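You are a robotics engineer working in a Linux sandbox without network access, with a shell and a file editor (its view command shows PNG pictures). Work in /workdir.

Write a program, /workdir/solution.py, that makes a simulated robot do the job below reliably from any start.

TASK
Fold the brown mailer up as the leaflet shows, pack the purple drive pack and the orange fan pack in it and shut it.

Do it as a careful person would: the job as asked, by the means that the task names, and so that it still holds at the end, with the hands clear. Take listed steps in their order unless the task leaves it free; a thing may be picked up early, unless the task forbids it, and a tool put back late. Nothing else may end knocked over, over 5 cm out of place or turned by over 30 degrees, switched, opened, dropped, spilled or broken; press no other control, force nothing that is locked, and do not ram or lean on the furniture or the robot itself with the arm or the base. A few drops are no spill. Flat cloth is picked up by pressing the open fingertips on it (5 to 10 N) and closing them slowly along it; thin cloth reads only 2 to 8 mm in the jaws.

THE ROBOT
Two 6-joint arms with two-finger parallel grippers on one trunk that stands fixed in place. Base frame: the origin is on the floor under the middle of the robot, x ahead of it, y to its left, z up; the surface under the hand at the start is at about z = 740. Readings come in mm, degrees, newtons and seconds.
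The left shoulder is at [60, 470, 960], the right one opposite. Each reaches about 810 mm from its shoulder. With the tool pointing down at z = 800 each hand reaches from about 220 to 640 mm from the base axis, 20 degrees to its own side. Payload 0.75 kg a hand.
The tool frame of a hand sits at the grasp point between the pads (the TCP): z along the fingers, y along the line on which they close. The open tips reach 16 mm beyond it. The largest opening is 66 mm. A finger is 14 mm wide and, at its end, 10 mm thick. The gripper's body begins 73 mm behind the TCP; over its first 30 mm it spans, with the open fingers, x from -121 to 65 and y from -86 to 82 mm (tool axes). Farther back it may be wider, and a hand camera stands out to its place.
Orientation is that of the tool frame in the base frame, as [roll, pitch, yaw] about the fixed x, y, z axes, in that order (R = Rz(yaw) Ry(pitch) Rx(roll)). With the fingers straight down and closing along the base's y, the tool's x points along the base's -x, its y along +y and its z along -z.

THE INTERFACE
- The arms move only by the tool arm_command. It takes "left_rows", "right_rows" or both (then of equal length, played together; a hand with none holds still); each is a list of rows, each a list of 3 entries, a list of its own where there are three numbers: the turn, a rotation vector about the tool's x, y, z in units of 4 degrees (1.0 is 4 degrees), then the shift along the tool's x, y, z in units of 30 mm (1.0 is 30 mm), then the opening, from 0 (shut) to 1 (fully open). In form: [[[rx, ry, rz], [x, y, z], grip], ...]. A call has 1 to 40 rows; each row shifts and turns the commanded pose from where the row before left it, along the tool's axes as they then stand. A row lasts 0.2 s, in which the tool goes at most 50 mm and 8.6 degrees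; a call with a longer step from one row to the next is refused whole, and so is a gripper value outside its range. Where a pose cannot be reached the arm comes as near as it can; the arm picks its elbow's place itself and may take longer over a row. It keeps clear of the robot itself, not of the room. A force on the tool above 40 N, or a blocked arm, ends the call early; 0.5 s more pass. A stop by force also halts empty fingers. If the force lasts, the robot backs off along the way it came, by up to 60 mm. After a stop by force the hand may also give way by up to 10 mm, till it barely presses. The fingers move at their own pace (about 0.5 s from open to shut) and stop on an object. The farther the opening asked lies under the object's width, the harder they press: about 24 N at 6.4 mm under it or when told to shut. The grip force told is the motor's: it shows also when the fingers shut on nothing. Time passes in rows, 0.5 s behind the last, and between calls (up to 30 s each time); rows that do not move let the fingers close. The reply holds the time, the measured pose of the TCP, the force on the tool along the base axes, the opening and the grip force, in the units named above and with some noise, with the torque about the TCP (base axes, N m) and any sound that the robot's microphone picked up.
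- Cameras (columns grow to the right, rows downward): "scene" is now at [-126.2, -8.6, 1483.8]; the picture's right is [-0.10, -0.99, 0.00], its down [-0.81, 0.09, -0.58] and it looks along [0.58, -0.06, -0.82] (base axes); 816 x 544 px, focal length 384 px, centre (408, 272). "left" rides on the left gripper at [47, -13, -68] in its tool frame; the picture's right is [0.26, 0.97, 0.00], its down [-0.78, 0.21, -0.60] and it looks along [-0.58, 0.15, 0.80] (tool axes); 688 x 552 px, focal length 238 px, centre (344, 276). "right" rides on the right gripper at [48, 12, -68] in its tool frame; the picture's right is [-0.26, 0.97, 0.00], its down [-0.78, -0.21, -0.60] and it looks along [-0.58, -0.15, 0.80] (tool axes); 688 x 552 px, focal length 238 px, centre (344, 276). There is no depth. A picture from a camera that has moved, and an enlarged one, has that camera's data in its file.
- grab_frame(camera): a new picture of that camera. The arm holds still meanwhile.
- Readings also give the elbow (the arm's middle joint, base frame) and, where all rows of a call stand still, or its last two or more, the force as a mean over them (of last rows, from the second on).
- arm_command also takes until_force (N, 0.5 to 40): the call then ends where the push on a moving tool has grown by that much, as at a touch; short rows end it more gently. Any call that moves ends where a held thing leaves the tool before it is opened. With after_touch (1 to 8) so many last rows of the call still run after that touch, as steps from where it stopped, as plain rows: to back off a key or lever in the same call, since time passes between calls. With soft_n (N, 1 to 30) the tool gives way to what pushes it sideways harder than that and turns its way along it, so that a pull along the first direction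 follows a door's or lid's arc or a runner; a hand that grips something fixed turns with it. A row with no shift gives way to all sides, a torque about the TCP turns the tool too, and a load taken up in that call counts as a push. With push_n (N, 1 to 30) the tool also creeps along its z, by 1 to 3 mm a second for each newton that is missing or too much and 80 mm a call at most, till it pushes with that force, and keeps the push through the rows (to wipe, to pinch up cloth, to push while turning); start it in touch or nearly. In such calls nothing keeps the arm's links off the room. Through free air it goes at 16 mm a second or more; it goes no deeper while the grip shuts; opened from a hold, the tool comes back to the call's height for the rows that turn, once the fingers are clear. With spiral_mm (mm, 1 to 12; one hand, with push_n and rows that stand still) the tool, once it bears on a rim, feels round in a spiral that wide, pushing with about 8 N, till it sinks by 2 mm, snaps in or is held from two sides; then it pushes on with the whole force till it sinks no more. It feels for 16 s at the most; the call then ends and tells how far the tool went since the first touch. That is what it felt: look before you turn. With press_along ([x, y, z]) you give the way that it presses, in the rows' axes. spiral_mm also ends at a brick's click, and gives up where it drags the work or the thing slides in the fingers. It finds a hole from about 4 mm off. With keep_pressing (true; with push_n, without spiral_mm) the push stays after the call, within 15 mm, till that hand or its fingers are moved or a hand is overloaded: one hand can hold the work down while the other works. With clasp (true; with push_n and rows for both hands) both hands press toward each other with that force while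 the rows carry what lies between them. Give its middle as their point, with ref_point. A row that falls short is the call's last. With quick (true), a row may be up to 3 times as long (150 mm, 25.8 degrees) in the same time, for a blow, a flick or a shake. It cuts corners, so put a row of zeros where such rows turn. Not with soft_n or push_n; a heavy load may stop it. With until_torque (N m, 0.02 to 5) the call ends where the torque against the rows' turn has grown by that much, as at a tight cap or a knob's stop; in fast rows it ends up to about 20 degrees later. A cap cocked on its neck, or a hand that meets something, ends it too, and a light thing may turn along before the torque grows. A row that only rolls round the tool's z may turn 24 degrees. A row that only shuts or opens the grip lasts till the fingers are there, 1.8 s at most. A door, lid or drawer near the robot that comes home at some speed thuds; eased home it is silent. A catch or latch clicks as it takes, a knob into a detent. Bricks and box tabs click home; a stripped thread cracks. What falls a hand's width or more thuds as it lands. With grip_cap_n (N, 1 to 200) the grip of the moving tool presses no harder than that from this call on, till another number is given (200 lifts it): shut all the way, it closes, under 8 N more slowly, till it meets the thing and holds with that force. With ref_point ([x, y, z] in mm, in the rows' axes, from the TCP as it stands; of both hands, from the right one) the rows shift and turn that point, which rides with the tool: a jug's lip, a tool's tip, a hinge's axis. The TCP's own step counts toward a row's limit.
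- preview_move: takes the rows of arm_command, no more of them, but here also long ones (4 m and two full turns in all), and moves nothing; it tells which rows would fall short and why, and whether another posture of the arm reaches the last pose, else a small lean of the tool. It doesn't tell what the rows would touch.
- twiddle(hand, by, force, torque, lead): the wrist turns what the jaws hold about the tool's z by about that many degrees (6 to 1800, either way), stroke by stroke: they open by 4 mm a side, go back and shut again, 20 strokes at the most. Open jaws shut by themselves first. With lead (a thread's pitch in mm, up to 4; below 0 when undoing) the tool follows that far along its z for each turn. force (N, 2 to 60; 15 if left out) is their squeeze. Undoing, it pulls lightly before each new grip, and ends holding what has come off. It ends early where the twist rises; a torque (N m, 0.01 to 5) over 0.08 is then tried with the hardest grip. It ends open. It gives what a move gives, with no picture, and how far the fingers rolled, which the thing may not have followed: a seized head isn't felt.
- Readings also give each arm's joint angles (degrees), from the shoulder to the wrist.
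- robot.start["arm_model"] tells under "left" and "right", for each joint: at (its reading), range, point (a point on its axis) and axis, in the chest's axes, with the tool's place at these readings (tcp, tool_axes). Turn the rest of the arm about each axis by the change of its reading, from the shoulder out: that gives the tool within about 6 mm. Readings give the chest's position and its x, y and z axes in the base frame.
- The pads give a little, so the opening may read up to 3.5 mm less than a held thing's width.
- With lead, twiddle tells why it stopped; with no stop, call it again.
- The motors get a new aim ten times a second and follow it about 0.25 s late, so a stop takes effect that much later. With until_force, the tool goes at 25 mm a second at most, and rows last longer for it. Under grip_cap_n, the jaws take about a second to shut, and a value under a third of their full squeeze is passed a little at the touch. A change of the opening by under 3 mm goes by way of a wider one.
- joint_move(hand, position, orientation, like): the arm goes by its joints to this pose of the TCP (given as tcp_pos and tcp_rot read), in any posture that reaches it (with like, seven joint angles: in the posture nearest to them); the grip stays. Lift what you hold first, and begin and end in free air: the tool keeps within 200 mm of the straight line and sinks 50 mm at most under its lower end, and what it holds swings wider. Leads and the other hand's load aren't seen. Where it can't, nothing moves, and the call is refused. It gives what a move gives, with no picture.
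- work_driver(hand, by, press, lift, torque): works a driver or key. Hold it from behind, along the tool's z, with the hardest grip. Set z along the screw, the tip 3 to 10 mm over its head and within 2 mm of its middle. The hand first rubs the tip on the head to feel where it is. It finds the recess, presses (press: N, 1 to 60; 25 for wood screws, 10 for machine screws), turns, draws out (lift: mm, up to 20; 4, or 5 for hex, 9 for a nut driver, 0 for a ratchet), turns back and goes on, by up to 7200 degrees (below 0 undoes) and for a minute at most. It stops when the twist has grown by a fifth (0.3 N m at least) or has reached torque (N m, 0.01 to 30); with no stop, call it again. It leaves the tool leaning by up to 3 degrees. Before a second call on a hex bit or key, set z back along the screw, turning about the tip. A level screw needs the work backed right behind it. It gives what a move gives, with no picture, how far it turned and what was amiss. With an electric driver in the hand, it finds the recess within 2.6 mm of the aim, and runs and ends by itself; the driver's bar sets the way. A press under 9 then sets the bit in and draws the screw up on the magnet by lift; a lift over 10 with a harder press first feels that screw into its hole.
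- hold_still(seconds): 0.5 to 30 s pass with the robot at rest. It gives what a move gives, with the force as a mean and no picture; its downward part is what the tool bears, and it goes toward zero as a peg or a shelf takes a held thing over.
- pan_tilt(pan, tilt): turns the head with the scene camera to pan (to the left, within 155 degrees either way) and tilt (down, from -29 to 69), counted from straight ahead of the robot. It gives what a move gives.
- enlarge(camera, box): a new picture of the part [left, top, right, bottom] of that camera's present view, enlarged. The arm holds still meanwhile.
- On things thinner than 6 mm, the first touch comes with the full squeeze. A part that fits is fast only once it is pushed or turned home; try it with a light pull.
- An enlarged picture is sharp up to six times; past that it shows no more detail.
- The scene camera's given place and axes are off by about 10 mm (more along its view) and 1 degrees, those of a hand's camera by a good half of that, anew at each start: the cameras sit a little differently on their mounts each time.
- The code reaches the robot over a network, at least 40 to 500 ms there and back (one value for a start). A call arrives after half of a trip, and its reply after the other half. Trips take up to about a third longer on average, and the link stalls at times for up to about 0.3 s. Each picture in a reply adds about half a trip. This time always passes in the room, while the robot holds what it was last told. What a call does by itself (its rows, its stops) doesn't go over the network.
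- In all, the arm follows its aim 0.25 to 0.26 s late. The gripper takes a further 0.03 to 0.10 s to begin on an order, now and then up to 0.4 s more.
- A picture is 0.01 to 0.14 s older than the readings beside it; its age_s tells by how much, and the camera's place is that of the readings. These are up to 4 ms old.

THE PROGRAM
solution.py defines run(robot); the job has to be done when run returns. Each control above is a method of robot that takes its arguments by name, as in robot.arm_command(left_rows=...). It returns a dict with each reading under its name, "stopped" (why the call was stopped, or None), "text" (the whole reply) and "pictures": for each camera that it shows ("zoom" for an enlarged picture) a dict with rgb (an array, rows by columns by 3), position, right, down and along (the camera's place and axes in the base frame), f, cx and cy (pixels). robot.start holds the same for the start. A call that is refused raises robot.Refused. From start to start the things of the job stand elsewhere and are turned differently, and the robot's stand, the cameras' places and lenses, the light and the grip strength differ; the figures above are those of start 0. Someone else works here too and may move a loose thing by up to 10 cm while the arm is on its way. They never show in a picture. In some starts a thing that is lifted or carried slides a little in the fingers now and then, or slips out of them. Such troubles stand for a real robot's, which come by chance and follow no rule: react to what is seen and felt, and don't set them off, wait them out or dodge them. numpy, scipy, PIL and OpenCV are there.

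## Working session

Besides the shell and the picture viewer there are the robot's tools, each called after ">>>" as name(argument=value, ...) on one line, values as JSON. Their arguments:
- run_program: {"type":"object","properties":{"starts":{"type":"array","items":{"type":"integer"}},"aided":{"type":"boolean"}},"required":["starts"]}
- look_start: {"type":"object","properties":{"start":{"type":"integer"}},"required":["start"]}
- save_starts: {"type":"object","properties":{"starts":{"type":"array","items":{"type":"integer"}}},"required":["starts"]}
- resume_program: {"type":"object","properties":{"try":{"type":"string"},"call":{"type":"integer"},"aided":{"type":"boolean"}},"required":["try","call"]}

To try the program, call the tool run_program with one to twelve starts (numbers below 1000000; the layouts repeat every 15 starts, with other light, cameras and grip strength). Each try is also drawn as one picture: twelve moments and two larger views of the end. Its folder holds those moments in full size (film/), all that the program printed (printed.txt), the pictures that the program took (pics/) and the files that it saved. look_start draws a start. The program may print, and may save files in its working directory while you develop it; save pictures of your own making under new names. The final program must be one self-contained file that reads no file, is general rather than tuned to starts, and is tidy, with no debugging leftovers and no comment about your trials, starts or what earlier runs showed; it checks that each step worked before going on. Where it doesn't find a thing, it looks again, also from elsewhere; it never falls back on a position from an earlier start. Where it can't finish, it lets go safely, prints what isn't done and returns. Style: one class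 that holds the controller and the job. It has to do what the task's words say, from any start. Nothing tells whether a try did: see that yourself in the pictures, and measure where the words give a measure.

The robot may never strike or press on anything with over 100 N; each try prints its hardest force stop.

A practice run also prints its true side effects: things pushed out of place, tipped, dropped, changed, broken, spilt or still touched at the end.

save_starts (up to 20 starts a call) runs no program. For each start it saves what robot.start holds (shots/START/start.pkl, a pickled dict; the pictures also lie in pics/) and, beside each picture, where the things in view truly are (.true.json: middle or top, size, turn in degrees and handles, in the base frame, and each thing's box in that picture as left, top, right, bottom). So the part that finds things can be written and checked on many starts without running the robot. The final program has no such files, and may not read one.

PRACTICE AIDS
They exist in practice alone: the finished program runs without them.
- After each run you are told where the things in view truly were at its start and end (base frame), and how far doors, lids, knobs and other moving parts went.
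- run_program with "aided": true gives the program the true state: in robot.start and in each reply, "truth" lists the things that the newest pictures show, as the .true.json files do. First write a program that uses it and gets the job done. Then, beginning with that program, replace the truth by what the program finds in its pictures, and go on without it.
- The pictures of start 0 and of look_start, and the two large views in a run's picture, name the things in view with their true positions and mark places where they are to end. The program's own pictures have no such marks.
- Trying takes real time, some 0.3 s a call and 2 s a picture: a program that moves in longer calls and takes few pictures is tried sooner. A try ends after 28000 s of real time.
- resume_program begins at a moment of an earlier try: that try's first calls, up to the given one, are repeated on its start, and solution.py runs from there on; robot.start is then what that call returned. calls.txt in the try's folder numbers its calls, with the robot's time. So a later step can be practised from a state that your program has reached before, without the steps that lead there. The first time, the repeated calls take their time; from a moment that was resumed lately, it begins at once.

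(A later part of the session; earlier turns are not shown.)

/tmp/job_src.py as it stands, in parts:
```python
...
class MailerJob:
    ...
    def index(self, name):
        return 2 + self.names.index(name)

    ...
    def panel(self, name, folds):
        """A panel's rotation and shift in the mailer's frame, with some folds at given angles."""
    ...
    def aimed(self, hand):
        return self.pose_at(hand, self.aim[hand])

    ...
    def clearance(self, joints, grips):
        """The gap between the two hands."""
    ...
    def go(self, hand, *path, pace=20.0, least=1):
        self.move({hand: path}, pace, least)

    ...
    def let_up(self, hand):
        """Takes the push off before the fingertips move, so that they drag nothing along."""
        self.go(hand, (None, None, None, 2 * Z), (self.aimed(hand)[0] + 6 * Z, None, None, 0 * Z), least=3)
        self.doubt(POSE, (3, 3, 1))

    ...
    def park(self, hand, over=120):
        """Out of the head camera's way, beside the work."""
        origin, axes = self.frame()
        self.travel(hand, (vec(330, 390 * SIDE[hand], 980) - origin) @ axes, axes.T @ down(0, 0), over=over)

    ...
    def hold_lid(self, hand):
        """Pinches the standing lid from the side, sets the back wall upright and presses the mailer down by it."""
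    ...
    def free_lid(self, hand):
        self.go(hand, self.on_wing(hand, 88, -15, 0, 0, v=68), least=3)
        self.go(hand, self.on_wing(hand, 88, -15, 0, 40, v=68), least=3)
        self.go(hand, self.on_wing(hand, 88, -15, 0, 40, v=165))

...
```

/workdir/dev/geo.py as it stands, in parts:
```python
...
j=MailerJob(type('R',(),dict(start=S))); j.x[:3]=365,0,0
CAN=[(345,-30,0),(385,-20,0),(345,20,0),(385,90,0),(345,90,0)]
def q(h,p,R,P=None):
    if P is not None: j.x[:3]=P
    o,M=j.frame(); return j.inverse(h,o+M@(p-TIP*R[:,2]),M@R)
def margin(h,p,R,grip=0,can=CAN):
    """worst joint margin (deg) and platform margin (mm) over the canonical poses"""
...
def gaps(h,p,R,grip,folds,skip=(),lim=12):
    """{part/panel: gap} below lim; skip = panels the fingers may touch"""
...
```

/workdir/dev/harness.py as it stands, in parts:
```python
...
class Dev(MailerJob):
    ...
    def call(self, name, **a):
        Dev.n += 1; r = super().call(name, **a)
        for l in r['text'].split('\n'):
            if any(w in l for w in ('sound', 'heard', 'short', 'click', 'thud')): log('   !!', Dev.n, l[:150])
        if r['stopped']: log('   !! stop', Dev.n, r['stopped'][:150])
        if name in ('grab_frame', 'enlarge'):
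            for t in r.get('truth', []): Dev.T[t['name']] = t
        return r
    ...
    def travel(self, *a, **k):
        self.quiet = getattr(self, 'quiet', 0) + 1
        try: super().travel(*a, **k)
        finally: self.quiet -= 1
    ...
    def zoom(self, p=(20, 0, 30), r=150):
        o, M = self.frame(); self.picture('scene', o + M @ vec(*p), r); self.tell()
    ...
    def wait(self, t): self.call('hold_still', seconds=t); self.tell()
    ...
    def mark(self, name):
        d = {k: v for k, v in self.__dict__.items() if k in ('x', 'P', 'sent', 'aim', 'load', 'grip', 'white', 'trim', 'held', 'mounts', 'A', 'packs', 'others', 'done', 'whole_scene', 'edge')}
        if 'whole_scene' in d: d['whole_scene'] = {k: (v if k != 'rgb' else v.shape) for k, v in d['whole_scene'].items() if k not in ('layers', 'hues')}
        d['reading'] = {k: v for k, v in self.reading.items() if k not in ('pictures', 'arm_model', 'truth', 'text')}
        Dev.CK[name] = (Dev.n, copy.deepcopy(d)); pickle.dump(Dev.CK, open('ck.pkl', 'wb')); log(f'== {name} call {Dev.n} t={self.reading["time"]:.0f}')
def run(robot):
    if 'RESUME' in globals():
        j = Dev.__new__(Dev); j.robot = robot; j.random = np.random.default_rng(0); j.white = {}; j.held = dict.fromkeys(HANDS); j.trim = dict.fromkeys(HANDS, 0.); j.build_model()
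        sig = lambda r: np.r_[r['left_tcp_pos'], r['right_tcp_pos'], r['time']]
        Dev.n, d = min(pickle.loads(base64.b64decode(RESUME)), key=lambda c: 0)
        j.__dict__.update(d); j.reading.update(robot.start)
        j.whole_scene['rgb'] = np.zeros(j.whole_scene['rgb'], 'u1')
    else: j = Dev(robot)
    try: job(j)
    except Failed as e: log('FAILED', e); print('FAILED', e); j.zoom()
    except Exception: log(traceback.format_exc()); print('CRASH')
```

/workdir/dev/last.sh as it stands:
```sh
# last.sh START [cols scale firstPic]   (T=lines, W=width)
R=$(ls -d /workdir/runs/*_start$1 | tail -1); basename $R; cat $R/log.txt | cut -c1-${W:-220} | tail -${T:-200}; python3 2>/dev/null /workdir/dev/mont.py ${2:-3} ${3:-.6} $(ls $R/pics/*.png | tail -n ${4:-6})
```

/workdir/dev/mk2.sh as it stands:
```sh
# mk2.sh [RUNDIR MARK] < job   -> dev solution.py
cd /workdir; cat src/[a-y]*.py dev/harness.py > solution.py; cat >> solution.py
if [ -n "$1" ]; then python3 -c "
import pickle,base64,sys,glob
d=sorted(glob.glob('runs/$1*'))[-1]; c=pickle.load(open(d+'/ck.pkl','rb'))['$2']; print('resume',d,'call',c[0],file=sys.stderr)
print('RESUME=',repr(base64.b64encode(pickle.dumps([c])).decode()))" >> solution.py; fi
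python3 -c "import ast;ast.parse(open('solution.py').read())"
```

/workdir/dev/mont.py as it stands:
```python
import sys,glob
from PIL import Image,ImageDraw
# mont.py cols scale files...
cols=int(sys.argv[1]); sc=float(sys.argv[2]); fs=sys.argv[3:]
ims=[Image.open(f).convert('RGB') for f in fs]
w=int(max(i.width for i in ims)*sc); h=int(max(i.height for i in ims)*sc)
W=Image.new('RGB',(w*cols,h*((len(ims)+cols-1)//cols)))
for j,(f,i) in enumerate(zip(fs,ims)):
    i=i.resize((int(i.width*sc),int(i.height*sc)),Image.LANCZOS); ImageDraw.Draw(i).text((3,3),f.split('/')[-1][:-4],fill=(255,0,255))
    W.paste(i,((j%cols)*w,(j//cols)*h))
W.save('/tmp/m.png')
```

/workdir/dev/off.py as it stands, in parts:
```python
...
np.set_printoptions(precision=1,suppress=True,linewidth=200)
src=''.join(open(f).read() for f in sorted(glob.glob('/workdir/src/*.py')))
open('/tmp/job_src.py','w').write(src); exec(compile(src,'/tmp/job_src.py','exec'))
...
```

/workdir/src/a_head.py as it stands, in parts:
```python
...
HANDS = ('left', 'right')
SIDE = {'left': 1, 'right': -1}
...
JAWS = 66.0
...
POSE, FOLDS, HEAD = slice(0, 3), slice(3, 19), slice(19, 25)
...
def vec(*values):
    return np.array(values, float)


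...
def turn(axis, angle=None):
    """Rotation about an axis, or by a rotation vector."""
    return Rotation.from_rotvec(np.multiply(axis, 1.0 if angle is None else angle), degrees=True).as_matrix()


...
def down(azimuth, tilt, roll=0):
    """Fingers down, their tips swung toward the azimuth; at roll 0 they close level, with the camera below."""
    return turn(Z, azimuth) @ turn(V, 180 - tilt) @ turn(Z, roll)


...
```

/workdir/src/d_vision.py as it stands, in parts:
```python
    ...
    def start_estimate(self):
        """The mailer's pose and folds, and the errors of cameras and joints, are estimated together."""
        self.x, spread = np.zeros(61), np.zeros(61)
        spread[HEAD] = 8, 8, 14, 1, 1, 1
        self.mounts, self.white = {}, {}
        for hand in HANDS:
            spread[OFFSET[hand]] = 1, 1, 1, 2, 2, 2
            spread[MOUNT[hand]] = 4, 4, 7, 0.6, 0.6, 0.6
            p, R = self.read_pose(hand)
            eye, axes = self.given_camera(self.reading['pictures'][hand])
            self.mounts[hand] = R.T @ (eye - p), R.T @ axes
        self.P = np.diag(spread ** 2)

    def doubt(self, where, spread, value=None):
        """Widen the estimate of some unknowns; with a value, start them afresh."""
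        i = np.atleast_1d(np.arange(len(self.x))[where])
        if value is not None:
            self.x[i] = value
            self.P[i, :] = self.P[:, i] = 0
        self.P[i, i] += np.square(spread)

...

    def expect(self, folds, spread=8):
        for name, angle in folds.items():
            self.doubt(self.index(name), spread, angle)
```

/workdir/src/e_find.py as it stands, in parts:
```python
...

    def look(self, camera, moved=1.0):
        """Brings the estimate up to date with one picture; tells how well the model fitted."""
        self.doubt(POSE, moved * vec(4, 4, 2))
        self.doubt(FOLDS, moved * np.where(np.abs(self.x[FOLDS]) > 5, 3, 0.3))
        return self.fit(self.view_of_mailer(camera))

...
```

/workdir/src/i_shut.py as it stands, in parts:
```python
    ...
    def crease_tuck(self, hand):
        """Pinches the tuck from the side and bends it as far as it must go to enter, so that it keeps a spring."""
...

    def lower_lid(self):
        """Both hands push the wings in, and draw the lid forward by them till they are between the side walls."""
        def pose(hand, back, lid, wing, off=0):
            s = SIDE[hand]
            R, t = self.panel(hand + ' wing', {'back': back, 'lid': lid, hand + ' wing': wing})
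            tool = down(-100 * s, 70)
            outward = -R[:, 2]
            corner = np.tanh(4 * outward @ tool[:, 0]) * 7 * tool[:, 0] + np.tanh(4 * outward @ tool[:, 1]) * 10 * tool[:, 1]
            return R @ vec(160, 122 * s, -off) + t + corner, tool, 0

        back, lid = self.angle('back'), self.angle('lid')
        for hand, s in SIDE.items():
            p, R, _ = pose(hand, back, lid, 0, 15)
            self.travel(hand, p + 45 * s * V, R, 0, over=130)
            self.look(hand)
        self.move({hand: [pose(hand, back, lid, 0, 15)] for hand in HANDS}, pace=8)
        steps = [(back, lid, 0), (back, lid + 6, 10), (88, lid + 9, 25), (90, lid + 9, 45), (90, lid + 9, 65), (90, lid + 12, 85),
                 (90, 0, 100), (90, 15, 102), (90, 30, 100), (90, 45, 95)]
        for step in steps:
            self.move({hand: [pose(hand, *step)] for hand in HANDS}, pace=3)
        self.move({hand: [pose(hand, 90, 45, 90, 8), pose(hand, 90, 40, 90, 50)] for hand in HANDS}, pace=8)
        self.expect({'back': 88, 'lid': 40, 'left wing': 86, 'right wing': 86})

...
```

>>> resume_program(try="043_start10", call=275, aided=true)

```text
start 10: the program ran to its end; ended at 916 s after 44 calls; force stops 0; side effects: none; picture: runs/044_start10/film.png
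truly, at the start (base frame, mm): brown mailer middle [392.0, 6.0, 741.0], turned -96.0 degrees; purple drive pack middle [620.0, 278.0, 748.0], turned 66.0 degrees; brown mailer inside top [396.0, 6.0, 742.0], turned -96.0 degrees; orange fan pack middle [399.0, -386.0, 748.0], turned 79.0 degrees; brown mailer right front ear middle [306.0, -100.0, 741.0], turned to -0.0 degrees (shut 90.0, open 0.0); brown mailer right wall top middle [376.0, -147.0, 741.0], turned to -0.0 degrees (shut 90.0, open 0.0); brown mailer right inner wall middle [373.0, -177.0, 741.0], turned to -0.0 degrees (shut 90.0, open 0.0); brown mailer right outer wall middle [379.0, -117.0, 741.0], turned to -0.0 degrees (shut 90.0, open 0.0); brown mailer right back ear middle [455.0, -115.0, 741.0], turned to 0.0 degrees (shut 90.0, open 0.0); brown mailer front wall middle [316.0, 14.0, 741.0], turned to 0.0 degrees (shut 90.0, open 0.0); brown mailer back wall middle [468.0, -2.0, 741.0], turned to -0.0 degrees (shut 90.0, open 0.0); brown mailer right lid wing middle [533.0, -117.0, 741.0], turned to 0.0 degrees (shut 90.0, open 0.0); brown mailer lid middle [543.0, -10.0, 741.0], turned to -0.0 degrees (shut 90.0, open 0.0); brown mailer left front ear middle [330.0, 128.0, 741.0], turned to -0.0 degrees (shut 90.0, open 0.0); brown mailer left outer wall middle [405.0, 130.0, 741.0], turned to -0.0 degrees (shut 90.0, open 0.0); black adapter pack middle [603.0, -237.0, 748.0], turned -55.0 degrees
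truly, at the end (base frame, mm): brown mailer middle [286.0, 21.0, 741.0], turned -101.0 degrees; purple drive pack middle [300.0, 48.0, 750.0], turned -101.0 degrees; brown mailer inside top [290.0, 20.0, 742.0], turned -101.0 degrees; orange fan pack middle [279.0, -36.0, 750.0], turned 167.0 degrees; brown mailer right lid wing middle [334.0, -98.0, 840.0], turned to -18.8 degrees (shut 90.0, open 0.0); brown mailer left lid wing middle [371.0, 114.0, 842.0], turned to -2.6 degrees (shut 90.0, open 0.0); brown mailer left back ear middle [331.0, 107.0, 767.0], turned to 89.4 degrees (shut 90.0, open 0.0); brown mailer left wall top middle [304.0, 113.0, 797.0], turned to 88.1 degrees (shut 90.0, open 0.0); brown mailer left outer wall middle [305.0, 115.0, 769.0], turned to 89.5 degrees (shut 90.0, open 0.0); brown mailer left inner wall middle [304.0, 110.0, 770.0], turned to 91.1 degrees (shut 90.0, open 0.0); brown mailer right wall top middle [268.0, -71.0, 797.0], turned to 88.5 degrees (shut 90.0, open 0.0); brown mailer right outer wall middle [267.0, -73.0, 769.0], turned to 89.5 degrees (shut 90.0, open 0.0); brown mailer right inner wall middle [268.0, -68.0, 770.0], turned to 90.7 degrees (shut 90.0, open 0.0); green memory pack middle [445.0, 276.0, 748.0], turned -12.0 degrees; brown mailer left front ear middle [274.0, 119.0, 770.0], turned to 89.4 degrees (shut 90.0, open 0.0); brown mailer lid middle [349.0, 8.0, 841.0], turned to -22.3 degrees (shut 90.0, open 0.0)
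truly, parts that move: brown mailer right front ear turns from 90 (shut) to 0 (open) degrees: -0 at the start, -0 to 108.4 on the way, 89.3 at the end; brown mailer right wall top turns from 90 (shut) to 0 (open) degrees: -0 at the start, -0 to 99.3 on the way, 88.5 at the end; brown mailer right inner wall turns from 90 (shut) to 0 (open) degrees: -0 at the start, -0.1 to 107.3 on the way, 90.7 at the end; brown mailer right outer wall turns from 90 (shut) to 0 (open) degrees: -0 at the start, -0 to 90.3 on the way, 89.5 at the end; brown mailer right back ear turns from 90 (shut) to 0 (open) degrees: 0 at the start, 0 to 89.8 on the way, 89.4 at the end; brown mailer front wall turns from 90 (shut) to 0 (open) degrees: 0 at the start, 0 to 86.6 on the way, 82.7 at the end; brown mailer back wall turns from 90 (shut) to 0 (open) degrees: -0 at the start, -0 to 91.4 on the way, 91.4 at the end; brown mailer right lid wing turns from 90 (shut) to 0 (open) degrees: 0 at the start, -18.8 to 3.1 on the way, -18.8 at the end
```

```bash
cd /workdir && W=190 T=70 bash dev/last.sh 10 3 .6 9
```

```text
044_start10
#276 v0 scene 0.85 pose[407.6   3.6  -5.6] d[-5.4  2.2 -0.5] | base[-1 -1  1] -0 Lt=88 Rt=89 | EST Lbe=86 Rfe=84 Rbe=93
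#277 v1 scene 0.85 pose[407.7   3.6  -5.6] d[ 0.1  0.  -0. ] | base[-1 -1  1] -0 | EST Lt=92 Rfe=84 Rbe=93
#280 v2 right 0.54 pose[408.8   4.1  -5.3] d[1.1 0.5 0.3] | base[-2 -1  1] -1 F=83 B=83 lid=-22 Rfe=89 Rbe=89 Ro=89 Ri=91 | EST lid=-26 Lt=93 Li=88 Rfe=84 Rbe=94
#281 r[ 80 -68 103] e[ 0.7 -0.7 -1.3] F[ 2  1 -2] w29.9 | base[-2 -1  1] -1 Lbe=89
#282 r[ 80 -68 103] e[ 1.   0.3 -0.2] F[1 0 0] w1.6 | base[ 0 -1  2] 0
#283 r[ 69 -68 107] e[ 2.9 -2.3 -1.1] F[ 3  0 11] w1.6 | base[-3 -3  1] -1 lid=-16
== held call 283 t=824
#285 v3 left 0.84 pose[404.3   0.9  -6.8] d[-4.6 -3.2 -1.5] | base[1 0 1] 1 | EST Lfe=86 Lbe=81 Lt=97 Li=88 Rfe=83 Rbe=93 Rt=81
#286 l[106  63 180] e[ 0.1  0.3 -1.5] F[2 0 0] w30.3 | 
#287 l[106  63 180] e[ 0.1  0.4 -1.6] F[ 3 -1  0] w0.9 | 
#288 l[ 52  63 147] e[-0.2  0.   1. ] F[2 0 3] w0.9 | base[0 1 1] 1 tuck=107
#290 l[ 67  63 175] e[-0.6 -0.1  0.2] F[ 0  0 -1] w1.0 | base[-1  1  2] 2 tuck=59
#291 l[ 67  63 175] e[-0.6 -0.1  0.3] F[ 0  0 -1] w30.2 | base[-1  1  1] 1
#292 l[ 67 150 175] e[-1.  -0.  -2.5] F[ 0 -1 -1] w30.2 | 
#294 r[ 66 -68 108] e[ 0.8 -0.6 -1.2] F[1 0 0] w1.5 | base[-2 -1  2] -0 lid=-11
#295 r[ 66 -68 108] e[ 0.4  0.2 -2.4] F[ 3  1 -2] w39.4 | base[-2 -1  1] -0 lid=-18
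#296 r[  66 -165  108] e[-1.4  0.  -3.3] F[-2  0 -1] w39.4 | base[-2 -1  1] -0 Lo=89 Li=91
#297 v4 scene 0.91 pose[403.4   1.9  -7.3] d[-0.9  1.  -0.5] | base[-1 -2  1] 0 | EST Lbe=81 Lt=97 Li=84 Rfe=84 Rbe=93 Rt=84 Ri=96
== creased call 297 t=867
#300 v5 left 0.75 pose[402.    1.1  -7.2] d[-1.3 -0.9  0. ] | base[ 0 -1  1] 0 | EST Lfe=85 Lbe=73 Lt=96 Li=82 Rfe=84 Rbe=93 Rt=84 Ri=96
#304 v6 right 0.64 pose[402.1   6.   -7.6] d[ 0.   4.9 -0.4] | base[ 1 -6  1] 1 | EST F=87 Lfe=85 Lbe=74 Lt=97 Li=81 Rfe=77 Ro=93 Rt=92 Ri=96
#305 l[103 123  94] e[-0.2  0.2 -0.5] F[ 1 -1 -1] w0.0 r[ 103 -123   94] e[ 0.2 -0.2 -1.3] F[ 0 -1 -1] w0.0 | 
#306 l[ 89 123 100] e[-1.2 -0.2 -2.1] F[-2  0  0] w0.0 r[  89 -123  100] e[-1.4 -0.8 -3.7] F[ 1  0 -1] w0.0 | 
#307 l[ 78 122 105] e[-1.2 -0.  -3. ] F[ 3 -1 -1] w0.0 r[  78 -122  105] e[-0.5 -0.4 -3. ] F[0 0 0] w0.0 | base[-9 -5  1] -0
#308 l[ 59 120 108] e[-1.3  0.5 -1.7] F[ 0  0 -1] w0.0 r[  59 -120  108] e[-0.  -0.1 -2.9] F[ 1  1 -1] w0.0 | base[-29  -5   1] -0 Lw=3
#309 l[ 45 113 110] e[-1.3  1.2 -1.5] F[-1  0 -1] w0.0 r[  45 -113  110] e[-0.5 -0.7 -2.6] F[ 1  0 -1] w0.0 | base[-44  -4   1] -0
#310 l[ 36 104 111] e[ 1.1  4.4 -2. ] F[1 4 0] w0.0 r[  36 -104  111] e[ 2.7 -2.4 -2.9] F[ 3 -3 -2] w0.0 | base[-51  -2   1] 1
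#311 l[ 18  94 110] e[ 9.5 15.9 -0.8] F[-3 13  1] w0.0 r[ 18 -94 110] e[11.1 -9.1 -2.3] F[  2 -12   0] w0.0 | base[-59   1   1] 1 Lw=5 Rw=3
#312 l[  6  86 107] e[16.8 24.4  2.9] F[-1 21  4] w0.0 r[  6 -86 107] e[ 20.5 -14.6   1.1] F[  3 -24   6] w0.0 | base[-61   2   1] 1 lid=-20
#313 l[-7 85 96] e[-0.7  0.4 -2.2] F[-1 -1 -1] w0.0 r[ -7 -85  96] e[-0.5  0.6 -1.5] F[-1 -1  0] w0.0 | base[-117   -1    1] -3 B=91 lid=-22 Lw=-3 Rw=-19
#314 l[-17  86  82] e[-0.5  0.8 -1.4] F[ 0  0 -1] w0.0 r[-17 -86  82] e[ 0.3  0.8 -0. ] F[-1 -1  0] w0.0 | base[-117   -1    1] -3
#315 l[-22  89  66] e[ 0.1  0.5 -1.3] F[ 1 -1 -1] w0.0 r[-22 -89  66] e[-1.4  1.  -0.2] F[-1  0 -1] w0.0 | 
#316 l[-19 142  72] e[-1.7  0.8 -0.5] F[-1  0  0] w0.0 r[ -19 -142   72] e[-0.5  0.7 -1.5] F[ 0  0 -1] w0.0 | base[-117   -1    1] -3 Lfe=89
#317 | base[-117   -1    1] -3
#319 v7 scene 0.43 pose[383.8   5.8 -11. ] d[-18.3  -0.1  -3.4] | base[-99  -4   1] -0 | EST F=88 lid=37 Lfe=85 Lbe=73 Lo=86 Lt=97 Li=81 Lw=85 Rfe=76 Ro=95 Ri=97 Rw=84
== lowered call 319 t=916
```

View /tmp/m.png

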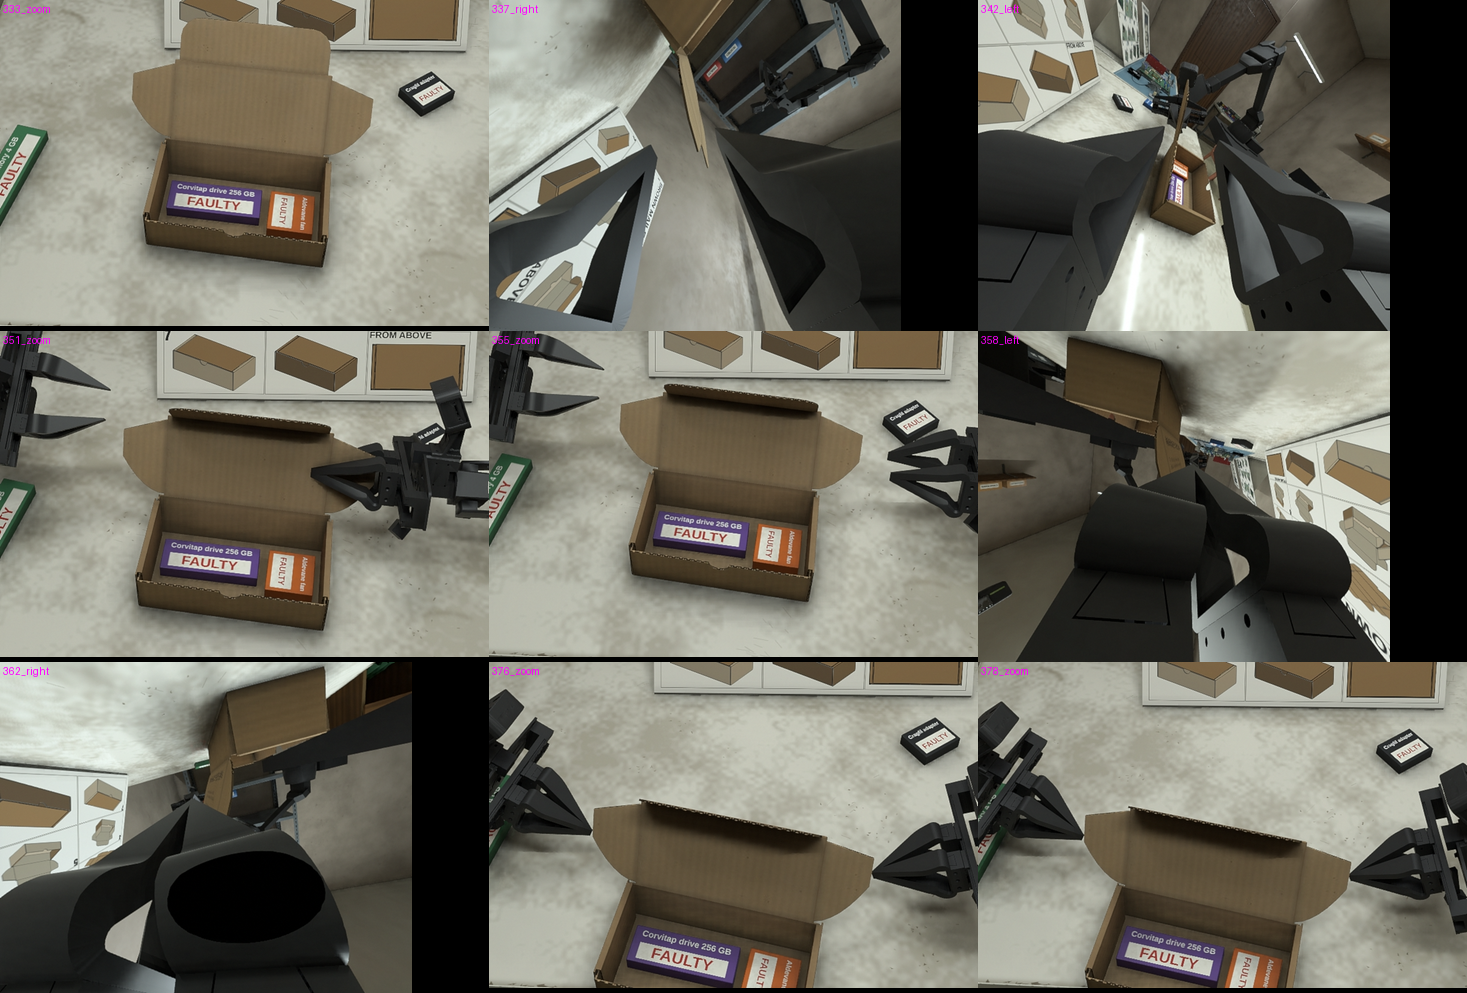

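```bash
cd /workdir
python3 - <<'E'
p='src/e_find.py'; s=open(p).read()
s=s.replace('''    def look(self, camera, moved=1.0):
        """Brings the estimate up to date with one picture; tells how well the model fitted."""
        self.doubt(POSE, moved * vec(4, 4, 2))
        self.doubt(FOLDS, moved * np.where(np.abs(self.x[FOLDS]) > 5, 3, 0.3))
''','''    def look(self, camera, moved=None):
        """Brings the estimate up to date with one picture; tells how well the model fitted."""
        if moved is None:
            moved = 0.4 if camera in HANDS else 1
        self.doubt(POSE, moved * vec(4, 4, 2))
        self.doubt(FOLDS, moved * self.slack[FOLDS])
''')
s=s.replace('''    def expect(self, folds, spread=8):
        for name, angle in folds.items():
            self.doubt(self.index(name), spread, angle)
''','''    def expect(self, folds, spread=8.0, slack=3.0):
        """Starts the estimate of some folds afresh; slack is how much they may change between two looks."""
        for name, angle in folds.items():
            self.doubt(self.index(name), spread, angle)
            self.slack[self.index(name)] = slack
''')
open(p,'w').write(s)
p='src/d_vision.py'; s=open(p).read()
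s=s.replace("self.x, spread = np.zeros(61), np.zeros(61)","self.x, self.slack, spread = np.zeros((3, 61))")
open(p,'w').write(s)
p='dev/harness.py'; s=open(p).read()
s=s.replace("'trim', 'held',","'trim', 'held', 'slack',").replace("j.white = {};","j.white = {}; j.slack = np.zeros(61);")
open(p,'w').write(s)
s=open('src/i_shut.py').read()
s=s[:s.index("    def lower_lid")]
s+='''    def fold_wing(self, hand, gap=22):
        """One finger sweeps the wing round while the other gets behind the lid; then they crimp it between them."""
        s = SIDE[hand]

        def pose(v, depth, opening):
            R, t = self.panel('lid', {})
            return R @ vec(160, v * s, 1 + depth - opening / 2) + t, R @ down(-90 * s, 90, -90 * s), opening

        self.travel(hand, *pose(165, -28, 0), over=130)
        self.go(hand, pose(124, -28, 0), pace=12)
        self.go(hand, pose(124, -10, 0), pose(121, 6, 10), pose(114, 18, 26), pose(103, 27, 38), pose(90, 30, 42),
                pose(74, 29, 42), pose(58, 27, 38), pose(42, 27, 36), pose(42, gap - 1, gap), pace=5)
        self.call('hold_still', seconds=10)
        self.go(hand, pose(42, 34, 44), pose(60, 40, 52), pose(80, 40, 52), pose(125, 40, 52), pace=8)
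        self.expect({hand + ' wing': 94})

    def hold_rim(self, hand):
        """Presses the mailer down by the outer edge of a side wall, which leaves the lid and its wing their way."""
        s = SIDE[hand]
        p, R = vec(0, 97.5 * s, 56.5), down(-90 * s, 38, 180)
        self.travel(hand, p + vec(0, 30 * s, 35), R, 60, over=110)
        self.look(hand)
        self.go(hand, (p + 12 * Z,), (p + 2 * Z,), pace=6)
        self.go(hand, (p, None, None, -15 * Z - 3 * s * V), least=5)

    def lower_lid(self, hand):
        """Hooks the lid from behind and draws it down till its wings are between the side walls."""
        s = SIDE[hand]

        def pose(lid, off=0):
            R, t = self.panel('lid', {'back': 90, 'lid': lid})
            return R @ vec(180, 15 * s, -off) + t + 10 * U, down(-90 * s, 20, 180), 0

        lid = self.angle('back') + self.angle('lid') - 90
        p, R, _ = pose(lid, 22)
        self.travel(hand, p + 20 * U + 40 * Z, R, 0, over=190)
        self.go(hand, (p,), pose(lid + 10, 10), pace=10)
        self.go(hand, *[pose(a) for a in np.linspace(10, 72, 8)], pace=5)
        self.call('hold_still', seconds=10)
        self.go(hand, pose(55), pose(40), pose(30, 25), pace=10)
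        self.expect({'back': 88, 'lid': 35})

    def over_corner(self, hand, lid, tuck, ahead, behind, off=(0, 0)):
        """The pose with one fingertip on the tuck and one on the lid, so far from the crease between them."""
        s, folds = SIDE[hand], {'back': 88, 'lid': lid, 'tuck': tuck}
        a, b = (R @ vec(199.1 + along, 10 * s, -gap) + t for (R, t), along, gap in
                ((self.panel('tuck', folds), ahead, off[0]), (self.panel('lid', folds), -behind, off[1])))
        tilt = np.degrees(np.arctan2(b[2] - a[2], b[0] - a[0]))
        return (a + b) / 2, turn(V, -tilt) @ down(-90 * s, 12, 180), min(np.linalg.norm(a - b), JAWS)

    def tuck_in(self, hand):
        """Bends the tuck between the fingers, leads its edge in behind the front wall and presses the lid home."""
        lid, tuck = self.angle('back') + self.angle('lid') - 88, self.angle('tuck')
        p, R, opening = self.over_corner(hand, lid, tuck, 28, 10, (8, 12))
        self.travel(hand, p + 30 * Z, R, opening, over=170)
        self.go(hand, (p,), self.over_corner(hand, lid + 2, tuck + 2, 28, 12, (0, 6)), pace=8)
        for step in ((44, 72, 28, 15, (0, 4)), (48, 86, 28, 18, (0, 3)), (51, 100, 28, 22, (0, 2)), (54, 112, 28, 25), (59, 113, 28, 25),
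                     (64, 110, 26, 25), (68, 106, 22, 25), (71, 100, 18, 25, (10, 0)), (78, 95, 10, 25, (22, 0)), (86, 90, 4, 25, (28, 0)),
                     (92, 90, 4, 25, (28, 0))):
            self.go(hand, self.over_corner(hand, *step), pace=3)
        self.go(hand, self.over_corner(hand, 93, 90, 4, 25, (28, 0)) + (-6 * Z,), least=3)
        self.call('hold_still', seconds=20)
        self.go(hand, (None, None, None, 0 * Z), (self.aimed(hand)[0] + 50 * Z,), pace=6)
        self.expect({'back': 88, 'lid': 90, 'tuck': 90}, 4)
'''
open('src/i_shut.py','w').write(s)
E
bash dev/mk2.sh 044 held <<'E'
def job(j):
    j.slack=np.zeros(61)
    j.expect({f'{h} {n}':90 for h in HANDS for n in ('front ear','back ear','outer','top','inner')},.5,0); j.expect({'front':83},2,2); j.expect({'back':87,'lid':-18},3)
    j.crease_tuck('left'); j.fold_wing('left'); j.zoom((40,0,90),170)
    j.free_lid('right'); j.look('scene'); j.mark('wing1')
    j.hold_rim('left'); j.look('scene'); j.fold_wing('right'); j.look('scene'); j.mark('wing2')
    j.lower_lid('right'); j.look('scene'); j.mark('lowered')
    j.tuck_in('right'); j.zoom(); j.park('right'); j.let_up('left'); j.park('left'); j.wait(20); j.look('scene')
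E
python3 dev/dry.py
```

```text
resume runs/044_start10 call 283
Traceback (most recent call last):
  File "/workdir/dev/dry.py", line 53, in <module>
    try: job(j); e=''
         ~~~^^^
  File "solution.py", line 1133, in job
TypeError: MailerJob.expect() takes from 2 to 3 positional arguments but 4 were given
```

```bash
cd /workdir && grep -n "def expect" -A4 src/*.py | head; python3 - <<'E'
import glob
for p in glob.glob('src/*.py'):
    s=open(p).read()
    t=s.replace('''    def expect(self, folds, spread=8):
        for name, angle in folds.items():
            self.doubt(self.index(name), spread, angle)
''','''    def expect(self, folds, spread=8.0, slack=3.0):
        """Starts the estimate of some folds afresh; slack is how much they may change between two looks."""
        for name, angle in folds.items():
            self.doubt(self.index(name), spread, angle)
            self.slack[self.index(name)] = slack
''')
    if t!=s: open(p,'w').write(t); print(p)
E
cat > /tmp/job.py <<'E'
def job(j):
    j.slack=np.zeros(61)
    j.expect({f'{h} {n}':90 for h in HANDS for n in ('front ear','back ear','outer','top','inner')},.5,0); j.expect({'front':83},2,2); j.expect({'back':87,'lid':-18},3)
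    j.crease_tuck('left'); j.fold_wing('left'); j.zoom((40,0,90),170)
    j.free_lid('right'); j.look('scene'); j.mark('wing1')
    j.hold_rim('left'); j.look('scene'); j.fold_wing('right'); j.look('scene'); j.mark('wing2')
    j.lower_lid('right'); j.look('scene'); j.mark('lowered')
    j.tuck_in('right'); j.zoom(); j.park('right'); j.let_up('left'); j.park('left'); j.wait(20); j.look('scene')
E
bash dev/mk2.sh 044 held < /tmp/job.py; python3 dev/dry.py
```

```text
src/d_vision.py:199:    def expect(self, folds, spread=8):
src/d_vision.py-200-        for name, angle in folds.items():
src/d_vision.py-201-            self.doubt(self.index(name), spread, angle)
src/d_vision.py
[409.   4.  -5.] 68s FAILED the right hand cannot reach [127. -15. 159.] q=None [1139, 1019] l cube/Lw -5 [994, 1136]; r rail/Rw -0 [997, 1138]resume runs/044_start10 call 283
```

```bash
cd /workdir && sed -i 's/+ t + 10 \* U, down(-90 \* s, 20, 180), 0/+ t + 10 * U, down(-90 * s, 45, 180), 0/' src/i_shut.py && bash dev/mk2.sh 044 held < /tmp/job.py; python3 dev/dry.py
```

```text
[409.   4.  -5.] 105s FAILED the right hand cannot reach [-21. -10.  88.] q=[ 63.  37.  83. -35.  42. 175.] [1140, 1043] l cube/Lw -5 [994, 1136]; r rail/Rw -0 [997, 1138]; r rail/tuck -7 [1021, 1139]; r rail/Rw -7 [1021, 1139]resume runs/044_start10 call 283
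```

```bash
cd /workdir && cat > /tmp/g1.py <<'E'
import sys; sys.path.insert(0,'dev')
from geo import *
box={f'{h} {n}':90 for h in HANDS for n in ('front ear','back ear','outer','top','inner')}; box.update({'front':83,'left wing':94,'right wing':94})
for n,a in box.items(): j.x[j.index(n)]=a
j.x[j.index('tuck')]=59
can=CAN+[(410,0,-5),(395,90,0),(395,-30,0)]
for tilt in (35,45,55):
  for roll in (0,180):
    o=[]
    for lid in (-20,0,30,72):
        R,t=j.panel('lid',{'back':90,'lid':lid}); p=R@vec(180,-15,0)+t+10*U; T=down(90,tilt,roll)
        o.append((np.round(margin('right',p,T,0,can)[0]),gaps('right',p,T,0,{**box,'back':90,'lid':lid,'tuck':59},('lid',))))
    print(tilt,roll,o)
hp,hR=vec(0,97.5,56.5),down(-90,38,180); print(margin('left',hp,hR,60,can))
for lean in (12,25):
  for roll in (0,180):
    o=[]
    for st in ((35,59,28,10,(8,12)),(44,72,28,15,(0,4)),(54,112,28,25),(68,106,22,25),(78,95,10,25,(22,0)),(92,90,4,25,(28,0))):
        p,R,w=j.over_corner('right',*st); R=R@down(90,12,180).T@down(90,lean,roll) if 0 else R@(down(90,12,180).T@down(90,lean,roll))
        m=margin('right',p,R,w,can); j.x[:3]=385,0,0
        qs={'right':q('right',p,R),'left':q('left',hp,hR)}
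        o.append((*np.round(m).astype(int).tolist(),int(w),int(j.clearance(qs,{'left':60,'right':w})) if qs['right'] is not None else None,gaps('right',p,R,w,{**box,'back':88,'lid':st[0],'tuck':st[1]},('lid','tuck'),6)))
    print(lean,roll,o)
print([gaps('left',hp,hR,60,{**box,'back':88,'lid':l,'tuck':60},('left outer','left top','left inner')) for l in (-20,30,60,90)])
E
python3 /tmp/g1.py | sed 's/np.float64//g'
```

```text
35 0 [((5.0), {'f0/tuck': -1}), ((14.0), {'f1/tuck': -1}), ((21.0), {'f2/tuck': 0}), ((22.0), {'f1/tuck': 12})]
35 180 [((5.0), {'f0/tuck': -1}), ((14.0), {'f0/tuck': -1}), ((21.0), {'f2/tuck': 0}), ((22.0), {'f1/tuck': 12})]
45 0 [((13.0), {'f1/tuck': -1, 'f3/right wing': 12}), ((19.0), {'f1/tuck': -1}), ((24.0), {'f2/tuck': -1}), ((19.0), {'f2/tuck': 8})]
45 180 [((13.0), {'f1/tuck': -1, 'f3/right wing': 12}), ((19.0), {'f1/tuck': -1}), ((24.0), {'f2/tuck': -1}), ((19.0), {'f2/tuck': 8})]
55 0 [((16.0), {'f1/tuck': -1, 'f3/right wing': 1}), ((21.0), {'f1/tuck': -1, 'f3/right wing': 2}), ((24.0), {'f2/tuck': -1, 'f3/right wing': 4}), ((21.0), {'f3/tuck': 2, 'f3/right wing': 10})]
55 180 [((16.0), {'f1/tuck': -1, 'f3/right wing': 1}), ((21.0), {'f1/tuck': -1, 'f3/right wing': 2}), ((24.0), {'f2/tuck': -1, 'f3/right wing': 4}), ((21.0), {'f3/tuck': 2, 'f3/right wing': 10})]
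((21.139253693186255), (81.0))
12 0 [(-99, 99, 45, 91, {}), (10, 88, 39, 77, {}), (19, 38, 31, 72, {}), (19, 24, 29, 69, {}), (11, 48, 48, 45, {}), (13, 28, 54, 46, {})]
12 180 [(-99, 99, 45, 91, {}), (10, 89, 39, 82, {}), (4, 37, 31, 77, {}), (-3, 25, 29, 77, {}), (11, 49, 48, 66, {}), (13, 27, 54, 70, {})]
25 0 [(10, 99, 45, 103, {}), (23, 76, 39, 104, {}), (8, 38, 31, 97, {}), (5, 24, 29, 95, {}), (21, 38, 48, 79, {}), (16, 28, 54, 75, {})]
25 180 [(10, 99, 45, 103, {}), (23, 78, 39, 104, {}), (8, 37, 31, 97, {}), (-6, 25, 29, 95, {}), (21, 38, 48, 89, {}), (16, 27, 54, 91, {})]
[{'f0/back': 9, 'f0/lid': 11, 'f0/left front ear': 2, 'f0/left back ear': 3, 'f0/left wing': 5}, {'f0/back': 9, 'f0/lid': 8, 'f0/left front ear': 2, 'f0/left back ear': 3, 'f0/left wing': 3}, {'f0/back': 9, 'f0/lid': 6, 'f0/left front ear': 2, 'f0/left back ear': 3, 'f0/left wing': 3}, {'f0/back': 9, 'f0/lid': 3, 'f0/tuck': 9, 'f0/left front ear': 2, 'f0/left back ear': 3, 'f0/left wing': 3}]
```

```bash
cd /workdir && sed -i 's/down(-90 \* s, 45, 180), 0/down(-90 * s, 42), 0/; s/@ down(-90 \* s, 12, 180), min/@ down(-90 * s, 25), min/' src/i_shut.py && bash dev/mk2.sh 044 held < /tmp/job.py; python3 dev/dry.py
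```

```text
[409.   4.  -5.] 127s  l cube/Lw -5 [994, 1136]; r rail/Rw -0 [997, 1138]; r rail/tuck -7 [1021, 1139]; r rail/Rw -5 [1021, 1139]; r cube/tuck -7 [1043, 1140]; r rail/lid -7 [1043, 1140]; r rail/tuck -7 [1046, 1140]resume runs/044_start10 call 283
```

>>> resume_program(try="044_start10", call=283, aided=true)

```text
start 10: the program ran to its end; ended at 1084 s after 70 calls; force stops 0; side effects: none; picture: runs/045_start10/film.png
truly, at the start (base frame, mm): brown mailer middle [392.0, 6.0, 741.0], turned -96.0 degrees; purple drive pack middle [620.0, 278.0, 748.0], turned 66.0 degrees; brown mailer inside top [396.0, 6.0, 742.0], turned -96.0 degrees; orange fan pack middle [399.0, -386.0, 748.0], turned 79.0 degrees; brown mailer right front ear middle [306.0, -100.0, 741.0], turned to -0.0 degrees (shut 90.0, open 0.0); brown mailer right wall top middle [376.0, -147.0, 741.0], turned to -0.0 degrees (shut 90.0, open 0.0); brown mailer right inner wall middle [373.0, -177.0, 741.0], turned to -0.0 degrees (shut 90.0, open 0.0); brown mailer right outer wall middle [379.0, -117.0, 741.0], turned to -0.0 degrees (shut 90.0, open 0.0); brown mailer right back ear middle [455.0, -115.0, 741.0], turned to 0.0 degrees (shut 90.0, open 0.0); brown mailer front wall middle [316.0, 14.0, 741.0], turned to 0.0 degrees (shut 90.0, open 0.0); brown mailer back wall middle [468.0, -2.0, 741.0], turned to -0.0 degrees (shut 90.0, open 0.0); brown mailer right lid wing middle [533.0, -117.0, 741.0], turned to 0.0 degrees (shut 90.0, open 0.0); brown mailer lid middle [543.0, -10.0, 741.0], turned to -0.0 degrees (shut 90.0, open 0.0); brown mailer left front ear middle [330.0, 128.0, 741.0], turned to -0.0 degrees (shut 90.0, open 0.0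); brown mailer left outer wall middle [405.0, 130.0, 741.0], turned to -0.0 degrees (shut 90.0, open 0.0); black adapter pack middle [603.0, -237.0, 748.0], turned -55.0 degrees
truly, at the end (base frame, mm): brown mailer middle [332.0, -30.0, 741.0], turned -105.0 degrees; purple drive pack middle [351.0, -5.0, 750.0], turned -105.0 degrees; brown mailer inside top [336.0, -31.0, 742.0], turned -105.0 degrees; orange fan pack middle [322.0, -88.0, 750.0], turned 162.0 degrees; thumb nut middle [436.0, -477.0, 766.0], turned -90.0 degrees; thumb nut middle [436.0, -513.0, 766.0], turned -90.0 degrees; thumb nut middle [436.0, -549.0, 766.0], turned -90.0 degrees; green memory pack middle [445.0, 276.0, 748.0], turned -12.0 degrees; brown mailer right lid wing middle [335.0, -127.0, 846.0], turned to 74.9 degrees (shut 90.0, open 0.0); thumb nut middle [436.0, -585.0, 766.0], turned -90.0 degrees; blue processor pack middle [524.0, -362.0, 748.0], turned -96.0 degrees; white fan plug middle [528.0, -490.0, 758.0], turned -90.0 degrees; brown mailer right wall top middle [307.0, -120.0, 797.0], turned to 92.3 degrees (shut 90.0, open 0.0); brown mailer right outer wall middle [306.0, -123.0, 769.0], turned to 89.5 degrees (shut 90.0, open 0.0); brown mailer right inner wall middle [308.0, -118.0, 770.0], turned to 87.0 degrees (shut 90.0, open 0.0); new processor middle [436.0, -642.0, 758.0], turned -87.0 degrees
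truly, parts that move: brown mailer right front ear turns from 90 (shut) to 0 (open) degrees: -0 at the start, -0 to 89.3 on the way, 89.3 at the end; brown mailer right wall top turns from 90 (shut) to 0 (open) degrees: -0 at the start, -0 to 92.3 on the way, 92.3 at the end; brown mailer right inner wall turns from 90 (shut) to 0 (open) degrees: -0 at the start, -0 to 90.8 on the way, 87 at the end; brown mailer right outer wall turns from 90 (shut) to 0 (open) degrees: -0 at the start, -0 to 89.5 on the way, 89.5 at the end; brown mailer right back ear turns from 90 (shut) to 0 (open) degrees: 0 at the start, 0 to 89.4 on the way, 89.4 at the end; brown mailer front wall turns from 90 (shut) to 0 (open) degrees: 0 at the start, 0 to 84.2 on the way, 84.2 at the end; brown mailer back wall turns from 90 (shut) to 0 (open) degrees: -0 at the start, -0 to 91.4 on the way, 91.2 at the end; brown mailer right lid wing turns from 90 (shut) to 0 (open) degrees: 0 at the start, -0.6 to 155.6 on the way, 74.9 at the end
```

```bash
cd /workdir && W=170 T=80 bash dev/last.sh 10 3 .6 9
```

```text
045_start10
#285 v0 left 0.82 pose[406.8   1.   -6.3] d[-2.  -3.1 -1. ] | base[-1  0  1] 0 F=83 B=83 lid=-16 Lt=88 Rfe=89 Rbe=89 Ro=89 Rt=88 Ri=91 
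#286 l[106  63 180] e[ 0.2  0.3 -1.4] F[0 0 0] w30.4 | base[-2  0  1] 0 Lbe=89
#287 l[106  63 180] e[ 0.2  0.3 -1.4] F[1 0 0] w1.0 | base[-2  0  1] 0
#288 l[ 52  63 147] e[0.  0.1 1.9] F[1 0 2] w1.0 | base[-3  1  1] 0 tuck=106
#290 l[ 67  63 175] e[-0.2  0.   0.5] F[ 0 -1 -1] w1.1 | base[-4  0  2] 1 tilt1 tuck=59
#291 l[ 67  63 175] e[-0.1  0.1  0.6] F[-1  0  0] w29.8 | base[-3  1  1] 0
#292 l[ 67 150 175] e[-0.2  0.3 -3.6] F[ 1  0 -1] w29.8 | 
#295 l[102 124  97] e[ 0.5 -0.2  0.5] F[ 0  0 -1] w0.1 | base[-4  1  1] 0
#296 l[ 66  42 112] e[-0.4 -1.1 -0.3] F[ 0  0 -1] w22.1 | base[-4  1  1] 0 Li=91 Lw=157
#298 l[ 63 125 113] e[-1.3  0.1 -1.6] F[1 0 0] w52.0 | base[-4  1  4] 0 tilt3 lid=-14 Lo=89 Lw=75
#299 | base[-4  1  4] 0 tilt3
#300 r[ 66 -68 108] e[-0.4 -0.1 -2.2] F[-2 -1  0] w1.6 | base[-3  0  2] -1 lid=-11
#301 r[ 66 -68 108] e[1.3 0.  0.4] F[0 1 1] w40.3 | base[-4  0  1] -1 lid=-17
#302 r[  66 -165  108] e[-0.1 -0.5 -2.8] F[-1  0 -1] w40.3 | base[-4  0  1] -1 Lfe=89
#303 v1 scene 0.90 pose[404.1   2.2  -7.2] d[-2.7  1.2 -0.9] | base[-1 -1  1] 0 
== wing1 call 303 t=898
#307 v2 left 0.88 pose[403.4   2.2  -7.4] d[-0.8  0.  -0.2] | base[ 0 -1  1] 0 
#308 l[ 0 97 59] e[-0.1 -0.7  0.5] F[0 0 0] w60.3 | 
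#309 l[ 0 98 56] e[-0.  -0.4  1.4] F[ 0  1 15] w60.3 | 
#310 v3 scene 0.90 pose[404.    2.2  -7.3] d[0.7 0.1 0.1] | base[-1 -1  1] 0 
#314 r[ 103 -124   96] e[ 0.4  0.8 -0.8] F[-2 -1  2] w0.0 | 
#315 r[ 68 -42 111] e[-0.1 -0.  -3. ] F[0 0 0] w22.2 | base[-1 -1  1] 0 lid=-20 Rw=156
#317 r[  64 -125  113] e[-1.2 -0.2 -4.1] F[ 0  0 -1] w51.5 | base[-2 -1  1] 0 Rw=75
#318 v4 scene 0.84 pose[403.8   1.6  -7.3] d[-0.2 -0.6 -0.1] | base[-2 -1  1] 0 | EST Rw=94
== wing2 call 318 t=946
#322 r[ 92 -15 125] e[ 5.1 -1.1  3.3] F[ 2 -1  0] w0.0 | base[-2 -2  1] 0 B=87 lid=-12 tuck=48
#323 r[-13 -15  81] e[20.7  0.  21.7] F[ 7 -4 12] w0.0 | base[-27  -9   1] -15 B=91 lid=20 tuck=51 Lt=92 Li=88 Lw=80
#325 r[ 43 -15 135] e[ 0.9  0.8 -0.2] F[0 0 0] w0.0 | base[-34 -10   1] -18 lid=3 Rt=92
#326 v5 scene 0.41 pose[388.4  -7.8  -9.6] d[-15.4  -9.4  -2.3] | base[-20   1   1] -15 | EST B=85 lid=28 tuck=59 Lt=90 Li=90 Lw=71 Rw=81
== lowered call 326 t=982
#329 r[  2 -10 140] e[-1.5  2.4  2.4] F[0 1 2] w40.7 | base[-20   1   1] -15 lid=6 tuck=94
#330 r[-19 -10 118] e[-1.   2.5  3.2] F[0 0 1] w37.6 | base[-20   1   1] -15 lid=20 tuck=117
#331 r[-21 -10 109] e[1.7 1.7 4.2] F[2 3 2] w38.3 | base[-21   0   1] -15 tuck=129
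#332 r[-19 -10 101] e[3.1 0.9 5.5] F[ 0 -1  2] w36.2 | base[-22   0   1] -15 tuck=139
   !! stop 333 stopped in row 4 (right hand): the held thing left the tool; the commanded pose is now the measured one
#334 r[-18 -10  95] e[4.  1.7 8.9] F[3 0 0] w29.6 | base[-26  -1   1] -17 tuck=150 Lt=94 Li=86
#334 r[-18 -10  95] e[4.  1.7 8.9] F[3 0 0] w29.6 | base[-26  -1   1] -17
#335 r[-21 -10  88] e[ 4.6  1.7 13.2] F[ 1 -2  0] w31.1 | base[-31  -1   1] -20 tuck=152
#336 r[-24 -10  83] e[ 6.6  3.2 16.4] F[ 2 -2  2] w31.8 | base[-30  -1   1] -20
   !! stop 337 stopped in row 5 (right hand): the held thing left the tool; the commanded pose is now the measured one
#338 r[-26 -10  80] e[ 2.5  2.4 13.2] F[ 0 -1  1] w29.8 | base[-47   0   1] -19 lid=14 tuck=156
#338 r[-26 -10  80] e[ 2.5  2.4 13.2] F[ 0 -1  1] w29.8 | base[-47   0   1] -19
#339 r[-33 -10  79] e[ 1.3  4.  12.4] F[0 0 0] w39.1 | base[-59   1   1] -9 lid=2 tuck=140
#340 r[-41 -10  74] e[ 2.1  3.9 13.3] F[1 1 0] w49.8 | base[-62  -1   1] -5 lid=-3 tuck=112
#341 r[-46 -10  65] e[ 3.3  5.  18.1] F[ 0 -1  3] w53.9 | base[-63  -1   2] -5 tilt1 tuck=101
#342 r[-46 -10  55] e[ 8.1  7.2 24.6] F[ 1 -2 12] w53.8 | base[-63  -1   8] -4 tilt9 lid=14 Rw=72
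#343 r[-46 -10  54] e[ 8.2  7.2 24.8] F[ 1 -1 16] w54.6 | base[-64  -1  11] -4 tilt12 lid=18
#345 r[-46 -10 104] e[-1.   3.2 11. ] F[0 0 0] w53.6 | base[-66  -1   1] -2 lid=1 tuck=90 Rw=75
#346 | base[-66  -1   1] -2
#349 l[  6 110  59] e[ 2.4 -1.4  8.7] F[-2  1  0] w59.9 | base[-52 -31   1] -5 lid=-2 tuck=85
#352 | base[-52 -31   1] -5 Ri=87
#353 v6 scene 0.48 pose[402.7 -28.9 -15.4] d[ 14.3 -21.1  -5.7] | base[-68 -20   1] 0 | EST B=82 lid=84 tuck=91 Lt=90 Li=90 Lw=70 Ri=90 Rw=81
```

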